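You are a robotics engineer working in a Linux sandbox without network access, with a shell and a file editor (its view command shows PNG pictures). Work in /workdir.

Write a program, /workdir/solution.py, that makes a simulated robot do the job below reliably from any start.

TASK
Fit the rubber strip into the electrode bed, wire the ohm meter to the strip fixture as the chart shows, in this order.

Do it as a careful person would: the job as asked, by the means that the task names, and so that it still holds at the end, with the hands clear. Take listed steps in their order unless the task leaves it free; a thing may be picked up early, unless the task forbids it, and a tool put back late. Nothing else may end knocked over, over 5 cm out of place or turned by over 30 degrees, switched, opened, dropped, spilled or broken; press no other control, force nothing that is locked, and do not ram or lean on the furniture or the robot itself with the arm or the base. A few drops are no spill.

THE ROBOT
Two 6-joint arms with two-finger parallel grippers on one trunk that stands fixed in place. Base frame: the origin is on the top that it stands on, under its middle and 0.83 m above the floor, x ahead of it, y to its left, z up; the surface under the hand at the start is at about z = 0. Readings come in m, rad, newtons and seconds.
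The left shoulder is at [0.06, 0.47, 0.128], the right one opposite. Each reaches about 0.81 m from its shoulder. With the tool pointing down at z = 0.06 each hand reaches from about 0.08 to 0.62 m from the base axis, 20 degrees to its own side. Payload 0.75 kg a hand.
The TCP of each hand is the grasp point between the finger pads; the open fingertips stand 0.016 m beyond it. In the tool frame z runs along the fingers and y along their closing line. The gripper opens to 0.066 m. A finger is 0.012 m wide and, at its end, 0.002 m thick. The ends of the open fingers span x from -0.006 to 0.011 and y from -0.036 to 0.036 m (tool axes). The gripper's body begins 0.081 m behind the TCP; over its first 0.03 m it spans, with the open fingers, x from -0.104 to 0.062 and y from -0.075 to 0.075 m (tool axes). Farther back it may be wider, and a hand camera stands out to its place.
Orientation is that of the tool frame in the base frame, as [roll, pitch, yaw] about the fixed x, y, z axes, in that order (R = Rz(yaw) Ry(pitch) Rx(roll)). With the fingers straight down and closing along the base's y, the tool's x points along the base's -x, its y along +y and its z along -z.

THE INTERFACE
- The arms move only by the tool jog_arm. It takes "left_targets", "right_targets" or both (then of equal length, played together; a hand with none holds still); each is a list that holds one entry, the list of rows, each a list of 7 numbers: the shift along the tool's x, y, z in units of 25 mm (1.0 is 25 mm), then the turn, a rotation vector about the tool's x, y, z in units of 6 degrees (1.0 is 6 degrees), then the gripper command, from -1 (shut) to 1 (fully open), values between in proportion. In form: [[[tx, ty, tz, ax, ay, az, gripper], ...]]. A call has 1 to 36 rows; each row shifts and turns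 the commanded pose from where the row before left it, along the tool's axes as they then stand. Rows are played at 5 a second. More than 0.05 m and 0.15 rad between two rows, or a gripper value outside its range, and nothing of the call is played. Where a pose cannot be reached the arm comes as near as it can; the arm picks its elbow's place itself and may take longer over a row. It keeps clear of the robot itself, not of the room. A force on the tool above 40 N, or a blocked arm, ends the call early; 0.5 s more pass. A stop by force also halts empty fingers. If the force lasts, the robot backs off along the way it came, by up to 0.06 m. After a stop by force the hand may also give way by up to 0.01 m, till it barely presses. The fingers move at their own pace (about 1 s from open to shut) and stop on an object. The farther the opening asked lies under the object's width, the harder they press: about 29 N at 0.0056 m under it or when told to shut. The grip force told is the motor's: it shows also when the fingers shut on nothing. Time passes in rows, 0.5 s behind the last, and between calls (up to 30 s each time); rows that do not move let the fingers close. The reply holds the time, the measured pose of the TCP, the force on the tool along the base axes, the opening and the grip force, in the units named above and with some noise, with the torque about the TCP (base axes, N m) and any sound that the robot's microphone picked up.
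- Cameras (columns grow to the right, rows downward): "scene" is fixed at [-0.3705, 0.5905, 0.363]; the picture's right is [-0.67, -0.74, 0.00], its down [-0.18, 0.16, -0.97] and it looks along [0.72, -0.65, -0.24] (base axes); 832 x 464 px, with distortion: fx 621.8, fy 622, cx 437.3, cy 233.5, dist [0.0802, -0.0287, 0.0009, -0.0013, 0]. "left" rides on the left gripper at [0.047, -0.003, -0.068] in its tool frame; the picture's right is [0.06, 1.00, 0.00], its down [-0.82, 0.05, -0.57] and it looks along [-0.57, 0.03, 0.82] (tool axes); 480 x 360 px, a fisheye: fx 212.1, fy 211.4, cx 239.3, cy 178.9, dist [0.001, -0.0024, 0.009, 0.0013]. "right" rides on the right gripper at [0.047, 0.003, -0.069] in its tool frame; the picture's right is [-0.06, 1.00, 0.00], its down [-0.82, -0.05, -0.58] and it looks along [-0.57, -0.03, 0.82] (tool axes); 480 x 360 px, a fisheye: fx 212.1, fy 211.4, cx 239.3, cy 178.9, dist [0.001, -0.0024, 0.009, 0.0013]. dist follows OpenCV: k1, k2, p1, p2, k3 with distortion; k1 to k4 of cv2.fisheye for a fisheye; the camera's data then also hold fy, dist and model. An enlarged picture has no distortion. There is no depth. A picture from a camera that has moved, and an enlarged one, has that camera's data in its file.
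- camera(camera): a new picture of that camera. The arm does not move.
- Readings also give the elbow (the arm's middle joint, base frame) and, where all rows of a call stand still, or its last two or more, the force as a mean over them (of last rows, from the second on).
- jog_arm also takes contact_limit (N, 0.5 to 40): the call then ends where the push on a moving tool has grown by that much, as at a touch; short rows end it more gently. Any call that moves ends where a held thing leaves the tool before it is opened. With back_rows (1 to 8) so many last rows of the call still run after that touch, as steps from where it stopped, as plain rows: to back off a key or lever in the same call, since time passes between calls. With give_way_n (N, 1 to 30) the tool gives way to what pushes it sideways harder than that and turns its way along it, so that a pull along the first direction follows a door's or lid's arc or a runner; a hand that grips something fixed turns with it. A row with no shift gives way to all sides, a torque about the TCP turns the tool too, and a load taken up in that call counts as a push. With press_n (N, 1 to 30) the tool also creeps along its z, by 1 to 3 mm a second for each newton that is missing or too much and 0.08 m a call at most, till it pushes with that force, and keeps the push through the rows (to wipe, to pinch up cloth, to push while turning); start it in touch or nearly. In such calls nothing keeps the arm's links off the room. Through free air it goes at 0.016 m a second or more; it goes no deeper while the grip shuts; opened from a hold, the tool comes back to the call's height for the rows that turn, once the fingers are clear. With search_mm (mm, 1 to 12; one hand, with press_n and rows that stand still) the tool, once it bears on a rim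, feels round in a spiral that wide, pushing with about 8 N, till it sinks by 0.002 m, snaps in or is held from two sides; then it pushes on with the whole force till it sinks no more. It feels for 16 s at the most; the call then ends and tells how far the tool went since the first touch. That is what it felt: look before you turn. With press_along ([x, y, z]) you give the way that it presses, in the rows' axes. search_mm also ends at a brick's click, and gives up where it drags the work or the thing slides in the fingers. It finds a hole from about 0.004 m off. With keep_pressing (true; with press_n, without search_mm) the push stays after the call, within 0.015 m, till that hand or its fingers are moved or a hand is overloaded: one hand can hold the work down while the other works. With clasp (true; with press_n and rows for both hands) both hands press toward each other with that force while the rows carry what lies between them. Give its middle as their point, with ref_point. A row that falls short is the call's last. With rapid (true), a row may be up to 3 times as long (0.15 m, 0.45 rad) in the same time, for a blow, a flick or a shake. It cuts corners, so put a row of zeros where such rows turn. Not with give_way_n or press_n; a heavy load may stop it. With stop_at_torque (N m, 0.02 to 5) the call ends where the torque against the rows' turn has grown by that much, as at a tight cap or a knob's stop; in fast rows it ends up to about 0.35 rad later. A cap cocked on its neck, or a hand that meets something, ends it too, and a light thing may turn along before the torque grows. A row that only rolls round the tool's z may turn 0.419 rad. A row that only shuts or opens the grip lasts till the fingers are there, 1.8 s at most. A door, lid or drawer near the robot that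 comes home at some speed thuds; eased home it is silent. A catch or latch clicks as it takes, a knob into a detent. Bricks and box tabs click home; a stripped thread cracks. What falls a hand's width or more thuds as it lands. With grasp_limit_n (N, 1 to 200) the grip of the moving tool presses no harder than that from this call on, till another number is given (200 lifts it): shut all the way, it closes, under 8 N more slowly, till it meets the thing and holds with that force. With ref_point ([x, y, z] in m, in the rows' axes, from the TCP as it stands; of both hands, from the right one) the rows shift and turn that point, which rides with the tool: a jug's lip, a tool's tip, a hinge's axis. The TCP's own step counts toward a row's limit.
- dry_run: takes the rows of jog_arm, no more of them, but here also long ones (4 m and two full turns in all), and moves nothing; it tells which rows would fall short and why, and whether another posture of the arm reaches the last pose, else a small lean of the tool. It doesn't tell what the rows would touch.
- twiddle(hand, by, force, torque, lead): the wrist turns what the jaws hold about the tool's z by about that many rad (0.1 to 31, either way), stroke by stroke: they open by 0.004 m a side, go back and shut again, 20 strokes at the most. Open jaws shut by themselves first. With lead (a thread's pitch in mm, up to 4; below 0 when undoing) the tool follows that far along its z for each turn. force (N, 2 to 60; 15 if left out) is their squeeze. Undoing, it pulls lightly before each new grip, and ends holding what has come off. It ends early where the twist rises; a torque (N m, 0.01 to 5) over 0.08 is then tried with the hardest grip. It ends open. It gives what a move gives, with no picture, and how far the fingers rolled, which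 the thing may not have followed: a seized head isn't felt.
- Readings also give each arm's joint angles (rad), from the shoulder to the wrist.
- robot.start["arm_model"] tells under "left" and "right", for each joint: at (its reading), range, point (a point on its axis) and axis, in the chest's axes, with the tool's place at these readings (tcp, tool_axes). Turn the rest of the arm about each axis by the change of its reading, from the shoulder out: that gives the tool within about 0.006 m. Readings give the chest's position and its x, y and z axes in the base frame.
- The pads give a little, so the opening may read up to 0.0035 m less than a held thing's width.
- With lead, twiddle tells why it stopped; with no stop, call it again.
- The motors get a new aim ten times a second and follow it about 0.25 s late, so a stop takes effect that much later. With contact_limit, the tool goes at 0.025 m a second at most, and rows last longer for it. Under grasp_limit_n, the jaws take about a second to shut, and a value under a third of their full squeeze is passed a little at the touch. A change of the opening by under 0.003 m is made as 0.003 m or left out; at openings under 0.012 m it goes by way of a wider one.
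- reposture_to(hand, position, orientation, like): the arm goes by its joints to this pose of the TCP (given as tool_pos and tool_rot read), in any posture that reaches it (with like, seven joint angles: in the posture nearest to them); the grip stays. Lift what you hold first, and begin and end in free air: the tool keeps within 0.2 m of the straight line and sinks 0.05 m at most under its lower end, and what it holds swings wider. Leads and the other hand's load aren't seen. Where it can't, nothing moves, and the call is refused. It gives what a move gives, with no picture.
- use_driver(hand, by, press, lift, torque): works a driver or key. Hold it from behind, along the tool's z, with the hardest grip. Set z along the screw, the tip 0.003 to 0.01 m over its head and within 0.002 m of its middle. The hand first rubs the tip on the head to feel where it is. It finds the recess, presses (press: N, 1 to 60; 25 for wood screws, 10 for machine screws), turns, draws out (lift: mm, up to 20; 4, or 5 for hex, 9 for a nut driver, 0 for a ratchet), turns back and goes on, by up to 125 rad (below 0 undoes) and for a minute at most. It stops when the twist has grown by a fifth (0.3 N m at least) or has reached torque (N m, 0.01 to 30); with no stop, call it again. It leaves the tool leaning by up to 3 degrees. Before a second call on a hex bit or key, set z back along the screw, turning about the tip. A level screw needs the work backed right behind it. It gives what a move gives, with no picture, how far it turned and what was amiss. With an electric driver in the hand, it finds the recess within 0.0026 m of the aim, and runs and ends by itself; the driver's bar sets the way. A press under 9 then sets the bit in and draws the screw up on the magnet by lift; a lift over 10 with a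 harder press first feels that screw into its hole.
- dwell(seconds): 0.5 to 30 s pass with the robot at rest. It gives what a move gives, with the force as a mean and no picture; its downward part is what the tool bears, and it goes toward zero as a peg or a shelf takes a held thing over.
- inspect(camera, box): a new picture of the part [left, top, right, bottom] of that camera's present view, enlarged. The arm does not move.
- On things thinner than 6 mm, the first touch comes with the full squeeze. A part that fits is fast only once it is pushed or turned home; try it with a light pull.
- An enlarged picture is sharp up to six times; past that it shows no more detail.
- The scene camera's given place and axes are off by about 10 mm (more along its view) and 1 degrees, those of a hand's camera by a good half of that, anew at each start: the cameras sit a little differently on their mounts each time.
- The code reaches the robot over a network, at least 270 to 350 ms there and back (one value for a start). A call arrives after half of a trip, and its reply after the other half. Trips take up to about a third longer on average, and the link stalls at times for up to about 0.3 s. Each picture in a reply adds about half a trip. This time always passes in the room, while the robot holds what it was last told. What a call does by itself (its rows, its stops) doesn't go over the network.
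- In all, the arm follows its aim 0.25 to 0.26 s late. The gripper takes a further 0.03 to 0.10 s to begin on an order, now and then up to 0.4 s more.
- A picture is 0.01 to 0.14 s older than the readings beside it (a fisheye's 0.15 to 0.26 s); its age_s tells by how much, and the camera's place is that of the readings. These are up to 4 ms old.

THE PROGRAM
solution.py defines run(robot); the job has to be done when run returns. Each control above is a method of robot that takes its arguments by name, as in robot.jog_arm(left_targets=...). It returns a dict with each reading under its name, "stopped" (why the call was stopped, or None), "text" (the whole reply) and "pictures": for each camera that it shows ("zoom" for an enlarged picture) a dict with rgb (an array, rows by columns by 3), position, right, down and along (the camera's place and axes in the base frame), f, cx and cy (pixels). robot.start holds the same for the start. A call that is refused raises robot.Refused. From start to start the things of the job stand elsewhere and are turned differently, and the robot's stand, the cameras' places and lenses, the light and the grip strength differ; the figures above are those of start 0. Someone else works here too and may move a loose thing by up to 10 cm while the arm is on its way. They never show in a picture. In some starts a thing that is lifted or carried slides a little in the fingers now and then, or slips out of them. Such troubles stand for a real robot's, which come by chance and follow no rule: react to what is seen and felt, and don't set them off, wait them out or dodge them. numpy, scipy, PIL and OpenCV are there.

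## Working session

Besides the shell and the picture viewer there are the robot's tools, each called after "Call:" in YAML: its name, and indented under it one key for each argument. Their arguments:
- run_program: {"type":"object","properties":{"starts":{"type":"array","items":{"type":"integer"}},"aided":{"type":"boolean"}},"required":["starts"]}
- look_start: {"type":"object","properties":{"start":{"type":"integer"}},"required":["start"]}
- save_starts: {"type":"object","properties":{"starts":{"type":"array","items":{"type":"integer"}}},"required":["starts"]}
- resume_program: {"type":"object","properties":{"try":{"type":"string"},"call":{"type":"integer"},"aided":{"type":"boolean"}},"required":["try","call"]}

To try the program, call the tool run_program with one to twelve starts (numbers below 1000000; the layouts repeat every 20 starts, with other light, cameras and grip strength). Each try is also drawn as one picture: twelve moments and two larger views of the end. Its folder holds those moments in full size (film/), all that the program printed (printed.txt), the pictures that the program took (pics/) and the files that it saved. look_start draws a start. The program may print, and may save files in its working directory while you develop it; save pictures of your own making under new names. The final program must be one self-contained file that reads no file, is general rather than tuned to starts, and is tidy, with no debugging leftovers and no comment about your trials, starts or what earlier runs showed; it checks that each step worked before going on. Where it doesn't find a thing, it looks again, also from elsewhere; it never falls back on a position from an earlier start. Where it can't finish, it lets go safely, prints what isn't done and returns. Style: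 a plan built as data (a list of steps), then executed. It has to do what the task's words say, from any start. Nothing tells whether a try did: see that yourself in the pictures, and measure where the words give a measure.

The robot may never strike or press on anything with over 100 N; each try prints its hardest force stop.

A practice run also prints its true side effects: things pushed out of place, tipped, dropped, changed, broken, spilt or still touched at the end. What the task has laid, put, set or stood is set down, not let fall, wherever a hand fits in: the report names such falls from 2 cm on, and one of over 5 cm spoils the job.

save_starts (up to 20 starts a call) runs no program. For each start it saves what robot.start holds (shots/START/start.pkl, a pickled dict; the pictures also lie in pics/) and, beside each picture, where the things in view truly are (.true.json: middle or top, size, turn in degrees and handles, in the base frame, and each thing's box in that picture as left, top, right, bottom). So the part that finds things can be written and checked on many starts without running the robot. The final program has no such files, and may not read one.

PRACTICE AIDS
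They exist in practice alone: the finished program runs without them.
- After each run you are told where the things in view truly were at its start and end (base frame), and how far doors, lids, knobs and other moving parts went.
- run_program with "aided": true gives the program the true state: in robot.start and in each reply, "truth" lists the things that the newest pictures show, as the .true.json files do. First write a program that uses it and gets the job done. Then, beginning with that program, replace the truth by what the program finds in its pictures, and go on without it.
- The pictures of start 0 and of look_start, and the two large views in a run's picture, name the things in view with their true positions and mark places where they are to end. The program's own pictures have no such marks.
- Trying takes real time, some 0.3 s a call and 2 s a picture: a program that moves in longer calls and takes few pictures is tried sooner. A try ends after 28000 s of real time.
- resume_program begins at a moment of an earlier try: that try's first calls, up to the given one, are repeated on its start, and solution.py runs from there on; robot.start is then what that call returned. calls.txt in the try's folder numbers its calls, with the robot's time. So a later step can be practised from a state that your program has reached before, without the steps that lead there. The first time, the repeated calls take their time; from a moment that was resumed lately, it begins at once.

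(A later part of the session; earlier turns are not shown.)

```bash
cd /workdir && cat p3_shapes.py p4_things.py
```

```text
# ---------------------------------------------------------------- shapes
# A shape is a function from the camera's place, in the thing's frame, to the edge samples seen from there.

# A finger's outline for shut jaws (tool frame): far flank, far and near corner of its end, near flank.
FINGER = np.array([[-9.2, 2.0, -4.9], [-1.7, -0.1, 15.3], [8.5, 0.0, 15.5], [10.7, 8.6, 1.3]]) * MM

# A box's frame lies on the table under the middle of its front; x points into it.
BOX_SIZE = {"fixture": np.array([119.2, 93.9, 56.1]) * MM, "meter": np.array([119.0, 93.9, 92.5]) * MM}
SOCKETS = {"fixture": ["A", "B", "C", "D", "E"],
           "meter": ["FORCE +", "SENSE +", "GUARD", "SENSE -", "FORCE -"]}
SOCKET_PLACES = np.array([[0, 64 - 32 * k, 30] for k in range(5)]) * MM
SOCKET_RINGS = ((8.5 * MM, 1, 24), (4.25 * MM, -1, 12), (2.4 * MM, 1, 8))
BED = np.array([35.7, 0, 71.4]) * MM  # the middle of the bed, level with the top of its brackets


def finger_outline(opening, side):
    return (FINGER + Y * opening / 2) * [1, side, 1]


def fingers_shape(opening):
    parts = []
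    for side in (1, -1):
        flank, far, near, back = finger_outline(opening, side)
        parts += [line(far, flank, -side * Y, 1, 16), line(far, near, -side * Y, 1, 10, 0.15),
                  line(near, back, Z + side * Y / 2, 1, 16)]
    return lambda eye: np.vstack(parts)


def bracket_edges():
    parts = []
    for end in (1, -1):
        def at(x, y):
            return BED + np.array([x, end * y, 0]) * MM
        parts += [line(at(-15, 55), at(15, 55), Y, 0, 12), line(at(-11, 51), at(11, 51), -end * Y, -1, 8)]
        for f in (1, -1):
            parts += [line(at(15 * f, 30), at(15 * f, 55), X, 0, 10),
                      line(at(11 * f, 30), at(11 * f, 51), -f * X, -1, 8),
                      line(at(11 * f, 30), at(15 * f, 30), Y, 0, 3, 0.3)]
    return np.vstack(parts)


def box_shape(name, density=1, filled=()):
    depth, half, height = BOX_SIZE[name]
    empty = [place for place in SOCKET_PLACES if not any(np.allclose(place, other) for other in filled)]
    front = [ring(place, radius, sign, count * density) for place in empty for radius, sign, count in SOCKET_RINGS]
    front += [line([0, -half, 0], [0, half, 0], Z, 1, 24 * density)]
    top = [line([0, -half, height], [0, half, height], Z, 0, 16 * density)]
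    for s in (1, -1):
        front += [line([0, s * half, 0], [0, s * half, height], -s * Y, 1, 10)]
        top += [line([0, s * half, height], [depth, s * half, height], Y, 0, 12)]
    if name == "fixture":
        top += [bracket_edges()]

    def shape(eye):
        return np.vstack(top + front if unit(eye - SOCKET_PLACES[2])[0] < -0.25 else top)
    return shape


def socket_shape(place):
    edges = np.vstack([ring(place, radius, sign, 2 * count) for radius, sign, count in SOCKET_RINGS])
    return lambda eye: edges


def whiteness(rgb):
    return rgb.min(-1)


def sockets_template(grain):
    """The row of sockets of either box, as its whiteness looks from straight ahead."""
    y, z = np.meshgrid(np.arange(-54, 55) * grain, np.arange(-9, 10) * grain)
    radius = np.min([np.hypot(y - place[1], z) for place in SOCKET_PLACES], 0)
    dark = (radius < 8.5 * MM) & ((radius > 4.25 * MM) | (radius < 2.4 * MM))
    return blur(1 - dark.astype(np.float32), 1.0)


def find_box(picture, name):
    """Search a whole picture for a box by its row of sockets; gives its pose in the camera's frame, or None."""
    grain = 1.5 * MM
    template = sockets_template(grain)
    origin = picture.eye[:3, 3]
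    sight = np.array([0.2, 0, SOCKET_PLACES[2, 2] - origin[2]])
    guesses = []
    for scale in 1.05 ** np.arange(-9, 8):
        for roll in np.arange(-9, 10, 3) * DEG:
            plane = pose(origin + scale * sight, turn(X * roll) @ np.array([-Y, -Z, X]).T)
            flat, seen = picture.flatten(plane, (0.6, 0.24), grain)
            match = cv2.matchTemplate(blur(whiteness(flat), 0.8) * seen, template, cv2.TM_CCOEFF_NORMED)
            for _ in range(2):
                _, score, _, corner = cv2.minMaxLoc(match)
                match[:, max(0, corner[0] - 90):corner[0] + 90] = 0
                pixel = np.add(corner, np.array(template.shape[::-1]) // 2) - np.array(seen.shape[::-1]) // 2
                T = plane @ pose(np.r_[pixel * grain, 0], np.array([Z, -X, -Y]).T) @ pose(-SOCKET_PLACES[2])
                if score > 0.45 and box_kind(picture, T) == name:
                    guesses.append((score, inv(picture.eye) @ T))
    fits = [fit_shape(picture, whiteness(picture.rgb), box_shape(name), T, spread(6, 4))
            for _, T in sorted(guesses, key=lambda guess: -guess[0])[:4]]
    best = max(fits, key=lambda fit: fit.count, default=None)
    return best.T if best and best.share > 0.6 and best.count > 150 else None


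def box_kind(picture, T):
    """The meter's sockets are coloured, the fixture's are grey."""
    rims = np.array([ring(place, 6.4 * MM, 0, 12)[:, :3] for place in SOCKET_PLACES[:4]])
    colours = sample(picture.rgb, picture.project(apply(inv(picture.eye) @ T, rims))).mean(1)
    shares = colours / (colours.sum(1, keepdims=True) + 1)
    return "meter" if shares.std(0).max() > 0.035 else "fixture"


# ---------------------------------------------------------------- loose things

def solid_outline(parts, eye, spacing, hiders=()):
    """Edge samples round convex parts, each a cloud of corners, as seen from eye; the tone falls outward."""
    ahead = unit(parts[0].mean(0) - eye)
    across = unit(np.cross(ahead, Y if abs(ahead[1]) < 0.7 else X))
    axes = np.array([across, np.cross(ahead, across), ahead])

    def flat(points):
        seen = (points - eye) @ axes.T
        return (1000 * seen[:, :2] / seen[:, 2:]).astype(np.float32)

    hulls = [part[cv2.convexHull(flat(part), returnPoints=False)[:, 0]] for part in [*parts, *hiders]]
    rows = []
    for hull in hulls[:len(parts)]:
        loop = np.vstack([hull, hull[:1]])
        way = np.r_[0, np.cumsum(np.linalg.norm(np.diff(flat(loop), axis=0), axis=1))]
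        at = np.arange(0, way[-1], 1000 * spacing / np.linalg.norm(hull.mean(0) - eye))
        k = np.searchsorted(way, at, side="right") - 1
        points = loop[k] + ((at - way[k]) / (way[k + 1] - way[k]))[:, None] * (loop[k + 1] - loop[k])
        tangent = unit(loop[k + 1] - loop[k])
        out = unit(np.cross(tangent, points - eye))
        out *= np.sign((out * (points - hull.mean(0))).sum(1))[:, None]
        others = [flat(other) for other in hulls if other is not hull]
        free = [all(cv2.pointPolygonTest(other, (float(u), float(v)), True) < -3 for other in others)
                for u, v in flat(points)]
        rows.append(np.c_[points, tangent, out, -np.ones(len(k))][free])
    return np.vstack(rows)


def corners(low, high, rounding=0.0):
    signs = np.array(list(product((-1, 1), repeat=3)))
    ball = unit(np.array([v for v in product(range(3), repeat=3) if max(v) == 2], float))
    middle, half = np.add(low, high) / 2, np.subtract(high, low) / 2
    return np.unique((middle + signs[:, None] * (half - rounding + rounding * ball)).reshape(-1, 3), axis=0)


def cone(*ends):
    return np.vstack([ring(X * x, radius, 0, 24)[:, :3] for x, radius in ends])


# A plug's frame lies at the root of its pin; x points along the pin.
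PIN = 18 * MM
CORD_LENGTH = 0.42
PLUG_BODY = corners([-30, -6, -6], [0, 6, 6], 2) * MM
PLUG_RELIEF = cone((-30, 4.5), (-40, 3)) * MM
PLUG_CORD = cone((-40, 2.5), (-60, 3.5)) * MM
PLUG_PIN = cone((0, 2.5), (18, 2.5)) * MM
SOCKET_RIM = cone((-3, 10), (0, 10)) * MM

# For each colour of lead: its hue in degrees, and the mix of red, green and blue that sets it off from grey.
COLOURS = {"red": (0, [1, -0.5, -0.5]), "yellow": (47, [0.5, 0.5, -1]), "green": (135, [-0.5, 1, -0.5]),
           "blue": (220, [-0.5, -0.5, 1]), "black": (None, [-0.5, -0.5, -0.5])}

# A template is a list of (x from, x to, |y| from, |y| to, weight), in mm: the weighted means that make its score.
PLUG_TEMPLATE = [(-27, -3, 3, 5.5, 0.8), (-48, -30, 0, 2, 0.2), (-30, 0, 11, 15, -0.5), (6, 16, 0, 8, -0.6),
                 (-52, -43, 5, 11, -0.4)]
STRIP_TEMPLATE = [(-47, 47, 0, 8, 1.0), (-50, 50, 15, 21, -0.7), (-63, -55, 0, 10, -0.3), (55, 63, 0, 10, -0.3)]

# The strip's frame lies in its middle; x runs along it.
STRIP = corners([-50, -10, -3], [50, 10, 3]) * MM
BRACKETS = [corners([30, -15, -11], [55, 15, 6]) * [end * MM, MM, MM] for end in (1, -1)]


def strip_shape(eye, width):
    return solid_outline([STRIP * [1, width / np.ptp(STRIP[:, 1]), 1]], eye, 1.5 * MM)


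def plug_shape(eye, swell):
    return solid_outline([PLUG_BODY * [1, swell, swell], PLUG_RELIEF], eye, 0.7 * MM, [PLUG_CORD])


def tone_of(picture, colour):
    return picture.rgb @ np.float32(COLOURS[colour][1])


def likeness(rgb, colour, grain):
    """How much each pixel of a flattened picture looks like this colour, from 0 to 1."""
    hue, saturation, value = cv2.split(cv2.cvtColor(rgb, cv2.COLOR_RGB2HSV))
    if colour == "black":
        around = cv2.medianBlur(value.astype(np.uint8), 2 * int(0.03 / grain) + 1) + 1.0
        return np.clip((1 - value / around) / 0.4, 0, 1) * np.clip((0.5 - saturation) / 0.15, 0, 1)
    off = np.abs((hue - COLOURS[colour][0] + 180) % 360 - 180)
    return np.clip((24 - off) / 8, 0, 1) * np.clip((saturation - 0.3) / 0.2, 0, 1) * (value > 30)


def find_flat(picture, colour, template, middle, size, least, grain=1.5 * MM):
    """Things of this colour and outline that lie level round a place: (score, pose), the best first."""
    flat, seen = picture.flatten(pose(middle), size, grain)
    like = np.where(seen, likeness(flat, colour, grain), 0.25).astype(np.float32)
    half = int(np.abs(np.array(template)[:, :4]).max() * MM / grain) + 3
    u, v = np.meshgrid(*[np.arange(-half, half + 1) * grain / MM] * 2)
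    yaws, scores = np.arange(0, 360, 6) * DEG, []
    for yaw in yaws:
        x, y = u * np.cos(yaw) + v * np.sin(yaw), np.abs(v * np.cos(yaw) - u * np.sin(yaw))
        zones = [np.clip(np.min([x - x0, x1 - x, y - y0 if y0 else y1 - y, y1 - y], 0) + 0.5, 0, 1)
                 for x0, x1, y0, y1, _ in template]
        kernel = sum(zone * row[4] / zone.sum() for zone, row in zip(zones, template))
        scores.append(cv2.filter2D(like, -1, kernel.astype(np.float32), borderType=cv2.BORDER_CONSTANT))
    best, which, found = np.max(scores, 0), np.argmax(scores, 0), []
    while best.max() > least and len(found) < 4:
        _, score, _, peak = cv2.minMaxLoc(best)
        place = np.r_[(peak - np.array(best.shape[::-1]) // 2) * grain, 0] + middle
        found.append((score, level(place, yaws[which[peak[::-1]]])))
        cv2.circle(best, peak, int(0.02 / grain), 0, -1)
    return found
```

```bash
cd /workdir && cat p5_arm.py
```

```text
# ---------------------------------------------------------------- arms

JOINTS = [0, 1, 3, 4, 5, 6]  # the readings' third joint is fixed
FULL_OPENING = 0.066


class Chain:
    """An arm's kinematics as its motors know it."""

    def __init__(self, start, side):
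        model, chest = start["arm_model"][side], np.array(start["chest position"])
        self.zero = np.array(model["at"])[JOINTS]
        self.low, self.high = np.array(model["range"])[JOINTS].T
        self.points = np.array(model["point"])[JOINTS] + chest
        self.axes = unit(np.array(model["axis"])[JOINTS])
        self.tool = pose(model["tcp"] + chest, squared(np.array(model["tool_axes"]).T))

    def forward(self, joints):
        """The tool's pose, and its Jacobian in the base's axes."""
        T, points, axes = np.eye(4), [], []
        for point, axis, angle in zip(self.points, self.axes, joints - self.zero):
            points.append(apply(T, point))
            axes.append(T[:3, :3] @ axis)
            R = turn(axis * angle)
            T = T @ pose(point - R @ point, R)
        T = T @ self.tool
        return T, np.c_[np.cross(axes, T[:3, 3] - points), axes].T

    def solve(self, goal, joints):
        for _ in range(60):
            T, jacobian = self.forward(joints)
            miss = np.r_[goal[:3, 3] - T[:3, 3], turn_vector(goal[:3, :3] @ T[:3, :3].T)]
            if np.abs(miss).max() < 1e-5:
                return joints
            step = np.linalg.solve(jacobian.T @ jacobian + 1e-6 * np.eye(6), jacobian.T @ miss)
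            joints = joints + step * min(1.0, 0.3 / np.abs(step).max())
        raise Trouble("a pose is out of reach")


def read_pose(reply, side):
    return pose(reply[side + "_tool_pos"], Rotation.from_euler("xyz", reply[side + "_tool_rot"]).as_matrix())


class Arm:
    """One arm. Its poses are true ones: `errors` holds what its readings are off by."""

    # joint offsets, shift of the arm's foot, shift and turn of the camera on its mount
    ERRORS = np.r_[np.array([1, 0.6, 1, 4, 4, 5]) * DEG, [5 * MM] * 3, [2 * MM] * 3, [0.5 * DEG] * 3]
    LAG = np.array([2.0, 12.0, 5.5, 5.0, 4.0, 2.0]) * 1e-3  # friction holds each joint this far behind its aim
    STIFFNESS = np.array([67.0, 230.0, 270.0, 75.0, 190.0, 7.5])  # N m per rad

    def __init__(self, start, side):
        self.side, self.sign = side, 1 if side == "left" else -1
        self.chain = Chain(start, side)
        self.lens = Picture(start["pictures"][side])
        self.read_mount = inv(read_pose(start, side)) @ self.lens.read_eye
        self.mount = self.read_mount
        self.errors = np.zeros(len(self.ERRORS))
        self.note(start)
        self.home, self.aim, self.grip = self.joints, read_pose(start, side), 1.0
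        self.slack = np.zeros(6)  # the aim that would leave each joint just where it is, less its reading

    def note(self, reply):
        joints = np.array(reply[self.side + "_joint angles"])[JOINTS]
        T, jacobian = self.chain.forward(joints)
        self.joints = joints + np.linalg.pinv(jacobian[:3]) @ (reply[self.side + "_tool_pos"] - T[:3, 3])
        self.opening = reply[self.side + "_opening"]
        self.force = np.array(reply[self.side + "_contact_force"])

    def eye_at(self, joints, errors):
        flange = shifted(self.chain.forward(joints + errors[:6])[0], errors[6:9])
        return flange @ self.mount @ step_pose(errors[9:])

    def tool_at(self, joints):
        return self.eye_at(joints, self.errors) @ inv(self.mount)

    @property
    def tool(self):
        return self.tool_at(self.joints)

    def joints_for(self, tool, seed):
        flange = tool @ self.mount @ inv(step_pose(self.errors[9:])) @ inv(self.mount)
        return self.chain.solve(shifted(flange, -self.errors[6:9]), seed + self.errors[:6]) - self.errors[:6]

    def set_opening(self, opening):
        self.grip = float(np.clip(2 * opening / FULL_OPENING - 1, -1, 1))

    def posture(self, tool):
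        """The joints for a pose, with the wrist's roll within half a turn."""
        joints = self.joints_for(tool, self.home)
        return np.r_[joints[:5], wrap(joints[5])]

    def reaches(self, tool):
        """Whether the arm gets to this pose, and somewhat above and beyond it."""
        beyond = shifted(tool, 0.025 * unit((tool[:3, 3] - self.chain.points[0]) * [1, 1, 0]) + 0.04 * Z)
        try:
            joints, _ = self.posture(tool), self.posture(beyond)
        except Trouble:
            return False
        return min((joints - self.chain.low).min(), (self.chain.high - joints).min()) > 2 * DEG

    def rows_for(self, start, goal, pace):
        swing = np.linalg.norm(step_between(start, goal)[3:])
        if swing > 1.0:
            swing = max(swing, np.abs(self.posture(goal) - self.posture(start)).max())
        return int(max(np.linalg.norm(goal[:3, 3] - start[:3, 3]) / pace, swing / min(0.11, 6 * pace))) + 1

    def route(self, goals, counts):
        """The joints, row by row, along straight lines through these poses. Wide turns go the wrist's way round."""
        path, T = [self.joints], self.tool
        for goal, count in zip(goals, counts):
            swing, first = turn_vector(T[:3, :3].T @ goal[:3, :3]), path[-1]
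            wide = np.linalg.norm(swing) > 2.0
            last = self.posture(goal) if wide else None
            for share in np.arange(1, count + 1) / count:
                axes = self.tool_at(first + share * (last - first))[:3, :3] if wide else T[:3, :3] @ turn(share * swing)
                path.append(self.joints_for(pose(T[:3, 3] + share * (goal - T)[:3, 3], axes), path[-1]))
            T = goal

    def aims_for(self, path):
        """What to ask of the motors so that, in spite of friction, the joints follow a path."""
        aims, lead = [], np.zeros(6)
        for before, joints in zip(path, path[1:]):
            moving = np.abs(joints - before) > 4e-4
            lead = np.where(moving, np.sign(joints - before), lead)
            aims.append(joints + self.slack + lead * self.LAG)
        return aims

    def run_up(self, start, near, end):
        """Aims that draw back to one pose and pass through the next two with every joint sliding one way.

        Friction then errs in the same way each time. Also gives the joints that are meant at the end.
        """
        start, near, end = (self.joints_for(T, self.joints) for T in (start, near, end))
        way = np.sign(end - start)
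        start = near - way * np.maximum(np.abs(near - start), 0.004)
        lead = self.slack + way * self.LAG
        back = self.slack - way * self.LAG
        forth = [*np.linspace(start, near, 4), *np.linspace(near, end, 3)[1:], end]
        return [start + back] * 2 + [joints + lead for joints in forth], end

    def strain(self, point, force):
        """How far each joint's aim has to lead for the hand to press with this force at that point."""
        T, jacobian = self.chain.forward(self.joints + self.errors[:6])
        return jacobian.T @ np.r_[force, np.cross(point - self.tool[:3, 3], force)] / self.STIFFNESS

    def rows_to(self, aims, rapid=False):
        rows = []
        for joints in aims:
            step = step_between(self.aim, self.chain.forward(joints)[0])
            length = max(np.linalg.norm(step[:3]) / 0.048, np.linalg.norm(step[3:]) / 0.145)
            count = int(length / (3 if rapid else 1)) + 1
            start = self.aim
            for k in range(1, count + 1):
                part = step_between(self.aim, start @ step_pose(step * k / count))
                rows.append([*map(float, part[:3] / 0.025), *map(float, part[3:] / (6 * DEG)), self.grip])
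                self.aim = self.aim @ step_pose(part)
        return rows

    def still_rows(self, count):
        return [[0.0] * 6 + [self.grip]] * count

    def learn_slack(self, path):
        """Update the slack from where a free move along this path came to rest."""
        behind = self.chain.solve(self.aim, self.joints) - self.joints
        moved, last = self.joints - path[0], path[-1] - path[max(0, len(path) - 3)]
        sliding = (np.abs(moved) > 1.5e-3) & (np.abs(last) > 4e-4)
        gain = np.clip(0.4 + np.abs(path[-1] - path[0]).max() * 3, 0.4, 1.0)
        self.slack = np.where(sliding, self.slack + gain * (behind - np.sign(last) * self.LAG - self.slack),
                              self.slack + 0.7 * (np.clip(self.slack, behind - self.LAG, behind + self.LAG) - self.slack))

    def veil(self):
        """For each finger, three planes through the camera that bound its outline."""
        planes = []
        for side in (1, -1):
            outline = apply(inv(self.mount), finger_outline(self.opening, side))
            normals = unit(np.cross(outline[:-1], outline[1:]))
            within = outline[[0, 3]].mean(0)
            planes.append(-normals * np.sign(normals @ within)[:, None])
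        return planes


class Rig:
    """Both arms, their cameras, and what is known of the arms' errors and of the boxes' places."""

    VIEW_NOISE = spread(0.7, 0.25)  # what the error model leaves unexplained in a camera's pose

    def __init__(self, robot):
        self.robot = robot
        self.left, self.right = self.arms = [Arm(robot.start, side) for side in ("left", "right")]
        self.boxes = {"fixture": np.zeros(4), "meter": np.zeros(4)}  # x, y, z, yaw
        self.snaps = 0  # how often a plug has been heard to snap in
        box_spread = [0, 0, 0.3 * MM, 0]
        self.cov = np.diag(np.r_[Arm.ERRORS, Arm.ERRORS, box_spread, box_spread] ** 2)

    # ---- moving

    def note(self, reply):
        for arm in self.arms:
            arm.note(reply)
        self.snaps += "snap" in str(reply.get("heard"))
        return reply

    def play(self, rows, may_stop=False, **options):
        """Play rows, given per arm, in as few calls as they fit in."""
        length = max(map(len, rows.values()))
        rows = {arm: own + arm.still_rows(length - len(own)) for arm, own in rows.items()}
        for first in range(0, length, 36):
            targets = {arm.side + "_targets": [own[first:first + 36]] for arm, own in rows.items()}
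            reply = self.note(self.robot.jog_arm(**targets, **options))
            if reply["stopped"]:
                for arm in self.arms:
                    arm.aim = read_pose(reply, arm.side)
                if may_stop:
                    break
                raise Trouble(reply["stopped"])
        return reply

    def move(self, goals, pace=0.03, rest=2):
        """Move arms in step, each through as many poses; pace is the longest way in a row."""
        counts = np.max([[arm.rows_for(*leg, pace) for leg in zip([arm.tool, *poses], poses)]
                         for arm, poses in goals.items()], 0)
        paths = {arm: arm.route(poses, counts) for arm, poses in goals.items()}
        self.play({arm: arm.rows_to(arm.aims_for(path)) + arm.still_rows(rest) for arm, path in paths.items()})
        for arm, path in paths.items():
            arm.learn_slack(path)

    def run_up(self, goals, learn=0.0):
        """Each arm runs up through its three poses; learn is the share of the miss that goes into its slack."""
        plans = {arm: arm.run_up(*poses) for arm, poses in goals.items()}
        self.play({arm: arm.rows_to(aims) for arm, (aims, _) in plans.items()})
        for arm, (_, end) in plans.items():
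            arm.slack = arm.slack + learn * (end - arm.joints)

    def ease(self, arms):
        """Let these arms stop pushing."""
        self.play({arm: arm.rows_to([arm.joints + arm.slack]) + arm.still_rows(1) for arm in arms})

    def set_jaws(self, openings):
        for arm, opening in openings.items():
            arm.set_opening(opening)
        self.play({arm: arm.still_rows(4) for arm in openings})

    # ---- looking

    def look(self, arm, points=None, margin=8):
        """A picture from this hand; enlarged on these points if any are given."""
        if points is None:
            data = self.robot.camera(camera=arm.side)["pictures"][arm.side]
        else:
            uv = arm.lens.project(apply(inv(arm.tool @ arm.mount), points))
            size = np.array([arm.lens.width, arm.lens.height])
            half = np.clip(np.ptp(uv, axis=0).max() / 2 + margin, 40, 150)
            middle = np.clip((uv.min(0) + uv.max(0)) / 2, half, size - half)
            box = [int(v) for v in np.r_[middle - half, middle + half]]
            data = self.robot.inspect(camera=arm.side, box=box)["pictures"]["zoom"]
        picture = Picture(data)
        picture.joints = arm.chain.solve(picture.read_eye @ inv(arm.read_mount), arm.joints)
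        picture.eye = arm.eye_at(picture.joints, arm.errors)
        picture.veil = arm.veil()
        return picture

    def box(self, name):
        return level(self.boxes[name][:3], self.boxes[name][3])

    def expect_box(self, arm, picture, name):
        """Where a box should lie in the camera's frame, and how that depends on all that is estimated."""
        def seen(errors, box):
            return inv(arm.eye_at(picture.joints, errors)) @ level(box[:3], box[3])
        count, box = len(Arm.ERRORS), self.boxes[name]
        T, jacobian = seen(arm.errors, box), np.zeros((6, len(self.cov)))
        for k, nudge in enumerate(1e-5 * np.eye(count)):
            jacobian[:, self.arms.index(arm) * count + k] = step_between(T, seen(arm.errors + nudge, box)) / 1e-5
        for k, nudge in enumerate(1e-5 * np.eye(4)):
            column = 2 * count + 4 * list(self.boxes).index(name) + k
            jacobian[:, column] = step_between(T, seen(arm.errors, box + nudge)) / 1e-5
        return T, jacobian, jacobian @ self.cov @ jacobian.T + self.VIEW_NOISE

    def correct(self, picture, arm, step, jacobian, cov, remaining):
        """A Kalman update from a fit that moved an expected pose by step and left that covariance."""
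        gain = self.cov @ jacobian.T @ np.linalg.inv(cov)
        change = gain @ step
        self.cov = self.cov - gain @ (cov - remaining) @ gain.T
        count = len(Arm.ERRORS)
        for k, each in enumerate(self.arms):
            each.errors = each.errors + change[k * count:(k + 1) * count]
        for k, name in enumerate(self.boxes):
            self.boxes[name] = self.boxes[name] + change[2 * count + 4 * k:][:4]
        picture.eye = arm.eye_at(picture.joints, arm.errors)

    def doubt(self, name, shift_mm, turn_deg):
        """Allow for a box having moved."""
        first = 2 * len(Arm.ERRORS) + 4 * list(self.boxes).index(name)
        self.cov[first:first + 4, first:first + 4] += np.diag([shift_mm * MM, shift_mm * MM, 0, turn_deg * DEG]) ** 2

    def first_sight(self, arm, picture, name, T):
        """Take in a box that was found, at T in the camera's frame, with nothing to go by."""
        found = picture.eye @ T
        self.boxes[name] = np.r_[found[:2, 3], 0, yaw_of(found)]
        self.doubt(name, 100, 20)
        expected, jacobian, cov = self.expect_box(arm, picture, name)
        remaining = np.linalg.inv(np.linalg.inv(cov) + np.linalg.inv(spread(2, 1)))
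        step = remaining @ np.linalg.solve(spread(2, 1), step_between(expected, T))
        self.correct(picture, arm, step, jacobian, cov, remaining)

    def sight(self, arm, picture, name, shape=None, least_share=0.5):
        """Fit a known box in a picture and learn from it; gives its pose as this picture shows it, or None."""
        expected, jacobian, cov = self.expect_box(arm, picture, name)
        fit = fit_shape(picture, whiteness(picture.rgb), shape or box_shape(name), expected, cov)
        if fit.share < least_share or fit.count < 25:
            return None
        self.correct(picture, arm, step_between(expected, fit.T), jacobian, cov, fit.cov)
        return picture.eye @ fit.T

    def find_fingers(self, arm):
        """Measure where the camera sits relative to the fingers."""
        outline = np.vstack([finger_outline(arm.opening, side) for side in (1, -1)])
        picture = self.look(arm, apply(arm.tool, outline), margin=22)
        picture.veil = []
        fit = fit_shape(picture, picture.rgb.mean(-1), fingers_shape(arm.opening), inv(arm.read_mount),
                        spread(5, 0.6))
        if fit.share > 0.75:
            arm.mount = inv(fit.T)
        return fit.share > 0.75
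```

```bash
cd /workdir && sed -n 1,380p p6_job.py
```

```text
# ---------------------------------------------------------------- the things of the job

FINGERTIP = FINGER[1:3] * [1, 0, 1]
PADS_GIVE = 1.1 * MM  # the opening reads this much under a held thing's width

# Points on the underside of a hand (tool frame): rail, knuckles, camera, fingers.
HAND = np.array([*product(range(-35, 41, 25), range(-75, 76, 5), [-79]), *product([-28, 0, 28], [-41, 41], [-50]),
                 *product([40, 62], [-10, 10], [-62]),
                 *[(x, side * (19 - 0.4 * z), z) for x, side, z in product([-2, 9], [1, -1], range(-15, 16, 6))]]) * MM


class Thing:
    """A loose thing, the arm that handles it, and its `seat`: its pose on its box when it is home.

    `place` is where it was last seen, `rest` where it was taken from, `held` its pose in the hand. It is
    `placed` from being brought to its seat on, `fast` once it has snapped in, and `home` once that has been
    checked in a picture. Each new try at taking it uses the next of its APPROACHES: how wide the fingers
    open, and how far along it they come down before they slide to their place.
    """

    def __init__(self, name, arm, colour, box, seat):
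        self.name, self.arm, self.colour, self.box, self.seat = name, arm, colour, box, seat
        self.place = self.rest = self.held = None
        self.placed = self.fast = self.home = False
        self.approaches = cycle(self.APPROACHES)

    @property
    def carried(self):
        return self.arm.tool @ self.held

    def hand_for(self, T):
        """The hand's pose that brings the held thing to T."""
        return T @ inv(self.held)

    def bodies(self, T):
        return [apply(T, part) for part in self.PARTS]

    def fit(self, picture, guesses):
        """Its best fit, in the base frame, near one of some (pose, covariance); None if its outline isn't there."""
        tone, best = tone_of(picture, self.colour), None
        least_share, least_count = (self.LEAST_SHARE, 80) if self.held is None and not self.placed else (0.65, 25)
        for expected, cov in guesses:
            fit = fit_shape(picture, tone, self.shape, inv(picture.eye) @ expected, cov)
            if fit.count > least_count and fit.share > (best.share + 0.03 if best else least_share):
                best = fit
            if best and best.share > 0.9:
                break
        return best and Fit(picture.eye @ best.T, best.cov, best.share, best.count)

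    def fit_in(self, picture, seat):
        """Its fit in its seat, leaving out what hides it there or can't be told from it."""
        rest = picture.hiding([apply(seat, cover) for cover in self.COVERS])
        return self.fit(rest, [(seat, self.SEATED), (seat, 9 * self.SEATED)])


class Strip(Thing):
    WIDTH, HEIGHTS, LEAST_SHARE = 0.020, (0.019, 0.004, 0.065), 0.86
    APPROACHES = [(0.038, 0), (0.030, 0)]
    PARTS, COVERS, TEMPLATE = [STRIP], BRACKETS, STRIP_TEMPLATE
    SPAN = corners([-56, -16, -3], [56, 16, 3]) * MM
    LYING, SEATED = spread([8, 4, 6], [4, 3, 5]), spread([2, 0.7, 2], [1, 2, 0.7])

    def __init__(self, arm):
        super().__init__("strip", arm, "black", "fixture", level(BED - Z * 4 * MM, 90 * DEG))

    def shape(self, eye):
        """The rubber is narrower in a grip."""
        return strip_shape(eye, self.WIDTH if self.held is None else self.arm.opening + PADS_GIVE)

    def grasps(self):
        """Poses for the hand that takes it, the best first."""
        middle, yaw = self.place[:3, 3], yaw_of(self.place) % np.pi
        depth = 4 * MM if 0.015 < middle[2] < 0.03 else 1.5 * MM
        for lean, heading in product((0, 8, -8), (yaw, yaw - np.pi)):
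            yield hand_pose(middle - Z * depth, heading, 15 * DEG, lean * DEG) @ pose(-FINGERTIP.mean(0))

    def way_out(self):
        return self.place @ pose(Z * 5 * MM)

    def review(self, picture, seat):
        """Note from a picture whether it is right in its seat; if not, it has to be found anew."""
        fit = self.fit_in(picture, seat)
        self.home = bool(fit) and np.abs(apply(inv(seat) @ fit.T, STRIP) - STRIP).max() < 3 * MM
        self.place = fit.T if self.home else None


class Plug(Thing):
    WIDTH, HEIGHTS, LEAST_SHARE = 0.012, (0.012,), 0.8
    APPROACHES = [(0.022, 0), (0.020, 0.020), (0.024, -0.018), (0.020, 0.042), (0.028, 0)]
    PARTS, COVERS, TEMPLATE = [PLUG_BODY, PLUG_PIN, PLUG_RELIEF, PLUG_CORD], [SOCKET_RIM], PLUG_TEMPLATE
    SPAN = corners([-46, -10, -6], [20, 10, 6]) * MM
    LYING, SEATED = spread([4, 4, 6], [4, 4, 5]), spread([3, 0.7, 0.2], [10, 1, 1.5])

    def __init__(self, arm, colour, box, socket):
        seat = pose(SOCKET_PLACES[SOCKETS[box].index(socket)])
        super().__init__(f"{colour} plug for {socket}", arm, colour, box, seat)

    def shape(self, eye):
        """A bright colour bleeds a little over the outline."""
        return plug_shape(eye, 1.0 if self.colour == "black" else 1.022)

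    def grasps(self):
        """Poses for the hand that takes it, the best first."""
        middle, yaw = apply(self.place, [-18 * MM, 0, 0]), yaw_of(self.place)
        choices = product([0] if self.placed else np.arange(-20, 21, 4), np.arange(-20, 21, 5))
        for skew, lean in sorted(choices, key=lambda choice: np.abs(choice).sum()):
            hand = hand_pose([0, 0, 0], yaw + skew * DEG, 20 * DEG, lean * DEG)
            tips = apply(hand, FINGERTIP)
            if self.placed:
                yield shifted(hand, middle - tips.mean(0) + hand[:3, 2] * 4 * MM)
            else:
                lowest = tips[:, 2].min() - abs(np.sin(lean * DEG)) * self.WIDTH
                yield shifted(hand, middle - np.r_[tips.mean(0)[:2], lowest + 4 * MM])

    def way_out(self):
        """Drawn back, and tail up: so it comes out from under a cord that lies on its pin."""
        return self.place @ pose([PIN - 0.03, 0, 3 * MM], turn(Y * 28 * DEG)) @ pose(-X * PIN)

    def hand_at(self, socket, depth_mm):
        """The hand's pose with the held plug's pin that deep in a socket."""
        return self.hand_for(socket @ pose(X * (depth_mm * MM - PIN)))

    def tip_in(self, socket):
        return apply(inv(socket) @ self.carried, X * PIN)

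    def review(self, picture, seat):
        """Note from a picture whether it is still in the socket that it has snapped into."""
        fit = self.fit_in(picture, seat)
        out = -(inv(seat) @ fit.T)[0, 3] if fit else 3 * MM
        empty = not fit and fit_shape(picture, whiteness(picture.rgb), socket_shape(np.zeros(3)),
                                      inv(picture.eye) @ seat, spread(0.5, 0.2)).share > 0.8
        self.place = None if empty else seat @ pose(-X * out)
        self.home = self.fast and not empty and out < 3.5 * MM


class Push:
    """A held plug's way along a socket's line. Depths are those of the pin's tip, in mm."""

    def __init__(self, rig, plug, socket, way=1):
        self.rig, self.plug, self.arm, self.socket, self.way = rig, plug, plug.arm, socket, way
        rate = (self.joints_at(14) - self.joints_at(4)) / 10
        self.stride = np.clip(8 * MM / (rate ** 2 @ self.arm.STIFFNESS), 2, 5)
        self.lead = self.arm.slack + way * np.sign(rate) * self.arm.LAG
        self.snaps = rig.snaps

    @property
    def depth(self):
        return self.plug.tip_in(self.socket)[0] / MM

    def joints_at(self, depth):
        return self.arm.joints_for(self.plug.hand_at(self.socket, depth), self.arm.joints)

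    def stroke(self, stages):
        """Go through some (depth, force), a row each."""
        strain = self.arm.strain(apply(self.socket, X * 6 * MM), self.way * self.socket[:3, 0])
        aims = [self.joints_at(depth) + self.lead + force * strain for depth, force in stages]
        self.rig.play({self.arm: self.arm.rows_to(aims, rapid=True)}, may_stop=True, rapid=True)

    def creep(self, until, hardest):
        """Move lightly in short strokes, allowing for each miss; gives whether the pin gets that far."""
        force, way = 0, self.way
        step = max(3 - self.depth, 1) if way > 0 else self.stride
        while way * (until - self.depth) > 0 and force <= hardest:
            before = self.depth
            self.stroke([(before, force), (before + way * step, force), (before + way * step, force)])
            if self.depth > 3.5:
                self.socket = self.socket @ pose(self.plug.tip_in(self.socket) * [0, 0.5, 0.5])
            self.lead = self.lead + 0.7 * (self.joints_at(self.depth) - self.arm.joints)
            force = force + 3 if way * (self.depth - before) < step / 2 else max(force - 3 * (way < 0), 3)
            step = min(self.stride, way * (until - self.depth) + 1)
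        return way * (until - self.depth) <= 0

    def jab(self):
        """Drive the plug home in one quick stroke: a slow push would slide the light box instead."""
        self.stroke([(33, 14), (18, 14), (18, 14), (18, 4)])
        self.rig.ease([self.arm])
        self.plug.fast = self.rig.snaps > self.snaps
        self.rig.doubt(self.plug.box, 3, 1)


# ---------------------------------------------------------------- the job

# The chart: each lead's socket on the meter and on the fixture.
WIRING = {"red": ("FORCE +", "A"), "yellow": ("SENSE +", "B"), "green": ("GUARD", "E"), "blue": ("SENSE -", "C"),
          "black": ("FORCE -", "D")}


class Job:
    SETBACKS = 10  # how often a step may start over

    # Views of a box: place before it (mm, y outward), yaw, tilt, roll.
    FRONT_VIEWS = [([-30, 0, 118], 0, 35, 0), ([-40, 25, 135], -10, 30, 0)]
    BOX_VIEWS = [([-70, 0, 120], 0, 40, 0), ([-70, 90, 130], -40, 35, 0), ([-70, 10, 170], 20, 5, 0),
                 ([-60, 20, 140], 0, 30, -25)]
    CROSS_VIEW = ([-100, 0, 140], -40, 35, 0)  # toward the other hand's box
    # Places (x, y outward, z) to look over the table from.
    LOOKOUTS = [(0.17, 0.22, 0.22), (0.26, 0.26, 0.22), (0.2, 0.1, 0.2), (0.34, 0.2, 0.24), (0.14, 0.14, 0.16)]

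    def __init__(self, robot):
        self.rig = rig = Rig(robot)
        self.works_on = {rig.left: "meter", rig.right: "fixture"}
        self.strip = Strip(rig.right)
        self.leads = {colour: [Plug(rig.left, colour, "meter", ours), Plug(rig.right, colour, "fixture", theirs)]
                      for colour, (ours, theirs) in WIRING.items()}
        self.plugs = sum(self.leads.values(), [])
        self.things = [self.strip, *self.plugs]
        self.lost = set(self.works_on.values())  # the boxes whose places aren't known
        self.due = []

    def install(self, things):
        """Bring these things home, and any earlier ones that have come loose; start over after a setback."""
        self.due.append(things)
        setbacks = 0
        while True:
            left = next(filter(None, ([thing for thing in group if not thing.home] for group in self.due)), None)
            if left is None:
                return
            try:
                if self.lost:
                    self.put_down(self.in_hand())
                    self.find_boxes()
                (self.advance_strip if left[0] is self.strip else self.advance_lead)(left)
            except (Trouble, self.rig.robot.Refused) as trouble:
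                setbacks += 1
                if setbacks > self.SETBACKS:
                    raise
                print("Starting over:", trouble)
                self.take_stock()
                for thing in left:
                    if thing.held is None and not thing.placed:
                        thing.place = None

    def in_hand(self):
        return [thing for thing in self.things if thing.held is not None]

    def take_stock(self):
        self.rig.note(self.rig.robot.dwell(seconds=1.0))
        for thing in self.in_hand():
            if thing.arm.opening < thing.WIDTH / 2:
                thing.held = None
        shut = [arm for arm in self.idle_arms(self.in_hand()) if arm.opening < 0.02]
        if shut:
            self.rig.set_jaws(dict.fromkeys(shut, 0.026))

    def idle_arms(self, things):
        return [arm for arm in self.rig.arms if all(thing.arm is not arm for thing in things)]

    # ---- the boxes

    def find_boxes(self):
        rig = self.rig
        for x, y, z in [(0.22, 0.05, 0.2), (0.18, 0.11, 0.22), (0.18, -0.01, 0.22), (0.24, 0.05, 0.16)]:
            for arm in rig.arms:
                arm.set_opening(FULL_OPENING)
            rig.move({arm: [raised(arm.tool, 0.14), hand_pose([x, y + 0.13 * arm.sign, z], 0, 42 * DEG)]
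                      for arm in rig.arms})
            for arm, name in self.works_on.items():
                if name in self.lost and (arm.mount is not arm.read_mount or rig.find_fingers(arm)):
                    if self.make_out_box(arm, rig.look(arm), name):
                        self.lost.remove(name)
            if not self.lost:
                return
        raise Trouble("the " + " and the ".join(self.lost) + " can't be found")

    def make_out_box(self, arm, picture, name):
        """Find a box by its row of sockets or, where plugs fill them, by its outline round where it was."""
        rig, found = self.rig, find_box(picture, name)
        if found is not None:
            rig.first_sight(arm, picture, name, found)
        elif rig.boxes[name].any():
            rig.doubt(name, 50, 12)
        else:
            return False
        filled = [thing.seat[:3, 3] for thing in self.things if thing.box == name and thing.placed]
        return rig.sight(arm, picture, name, box_shape(name, filled=filled), least_share=0.6) is not None

    def view_pose(self, arm, view):
        place, yaw, tilt, roll = view
        place = np.multiply(place, [MM, MM * arm.sign, MM])
        return self.rig.box(self.works_on[arm]) @ hand_pose(place, yaw * DEG * arm.sign, tilt * DEG, roll * DEG * arm.sign)

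    def look_at(self, arm, name):
        depth, half, height = BOX_SIZE[name]
        return self.rig.look(arm, apply(self.rig.box(name), corners([0, -half, 0], [depth / 3, half, height])))

    def look_at_front(self, arm, more=()):
        front = apply(self.rig.box(self.works_on[arm]), corners([-0.04, -0.08, 0.02], [0, 0.08, 0.04]))
        return self.rig.look(arm, np.vstack([front, *more]))

    def calibrate(self):
        rig, names = self.rig, list(self.works_on.values())
        for view in [*self.BOX_VIEWS, self.CROSS_VIEW]:
            rig.move({arm: [self.view_pose(arm, view)] for arm in rig.arms})
            for arm, name in zip(rig.arms, names[::-1] if view is self.CROSS_VIEW else names):
                rig.sight(arm, self.look_at(arm, name), name)

    def seat_of(self, thing, box=None):
        return (self.rig.box(thing.box) if box is None else box) @ thing.seat

    def sight(self, arm, picture, shape=None):
        """The pose of this arm's box as a picture shows it past the things that are on it or in the hand."""
        name, hand = self.works_on[arm], picture.eye @ inv(arm.mount)
        bodies = [body for thing in self.things if thing.arm is arm and (thing.placed or thing.held is not None)
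                  for body in thing.bodies(self.seat_of(thing) if thing.held is None else hand @ thing.held)]
        rest = picture.hiding(bodies)
        box = self.rig.sight(arm, rest, name, shape)
        if box is None and shape is None:
            self.rig.doubt(name, 8, 3)
            box = self.rig.sight(arm, rest, name)
        if box is None:
            self.lost.add(name)
            raise Trouble(f"the {name} isn't where it was")
        picture.eye = rest.eye
        return box

    def review(self, arms):
        """Check that all that is on these arms' boxes is right home; what seems not to be gets a second look."""
        things = [thing for thing in self.things if thing.arm in arms and thing.placed]
        for view in self.FRONT_VIEWS:
            arms = [arm for arm in arms if any(thing.arm is arm for thing in things)]
            for arm in arms:
                arm.set_opening(FULL_OPENING)
            self.travel({arm: self.view_pose(arm, view) for arm in arms})
            for arm in arms:
                own = [thing for thing in things if thing.arm is arm]
                picture = self.look_at_front(arm, [apply(self.seat_of(thing), thing.SPAN) for thing in own])
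                box = self.sight(arm, picture)
                for thing in own:
                    thing.review(picture, self.seat_of(thing, box))
            things = [thing for thing in things if not thing.home]
            if not things:
                return
        for thing in things:
            thing.placed, thing.fast = thing.place is not None, False
        raise Trouble("not right home: " + ", ".join(thing.name for thing in things))

    def room(self, hand):
        """How far a hand in this pose stays from the boxes and the plugs in them."""
        blocks = [(self.rig.box(name), [0, -half, -1], [depth, half, height])
                  for name, (depth, half, height) in BOX_SIZE.items()]
        blocks += [(self.seat_of(plug), [-0.038, -0.005, -0.005], [0, 0.005, 0.005]) for plug in self.plugs if plug.home]
        gaps = []
        for T, low, high in blocks:
            points = apply(inv(T) @ hand, HAND)
            gaps.append(np.linalg.norm(points - np.clip(points, low, high), axis=1).min())
        return min(gaps)

    def travel(self, goals, lowest=0.07):
        """Move hands to these poses, keeping as low as the boxes allow."""
        routes = {}
        for arm, goal in goals.items():
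            for height in np.arange(lowest, 0.18, 0.02):
                route = [raised(arm.tool, height), raised(goal, height), goal]
                across = arm.route(route[:2], [3, 10])[3:]
                if min(self.room(arm.tool_at(joints)) for joints in across) > 0.015:
                    break
            routes[arm] = route
        self.rig.move(routes)

    def park(self, arms):
        """Take these hands out of the way."""
        rests = {arm: hand_pose([0.2, 0.34 * arm.sign, 0.22]) for arm in arms}
        rests = {arm: rest for arm, rest in rests.items() if np.linalg.norm((arm.tool - rest)[:3, 3]) > 0.03}
        if rests:
            self.travel(rests)

    # ---- finding, taking and leaving loose things

    def spot(self, thing, picture, middle, size):
        """Where a picture suggests that the thing lies, within a square round a place; the best first."""
        found = find_flat(picture, thing.colour, thing.TEMPLATE, middle, (size, size), 0.45)
        feet = [arm.chain.points[0][:2] for arm in self.rig.arms]
        return [T for _, T in found if np.linalg.norm(T[:2, 3] - feet, axis=1).min() > 0.13]

    def look_out(self, arms, lookout):
        """A picture from each of these hands, high over the table, and the middle of what it shows."""
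        between = np.mean([box[1] for box in self.rig.boxes.values()]) / 3
        places = {arm: np.multiply(lookout, [1, arm.sign, 1]) + Y * between for arm in arms}
        for arm in arms:
            arm.set_opening(FULL_OPENING)
```

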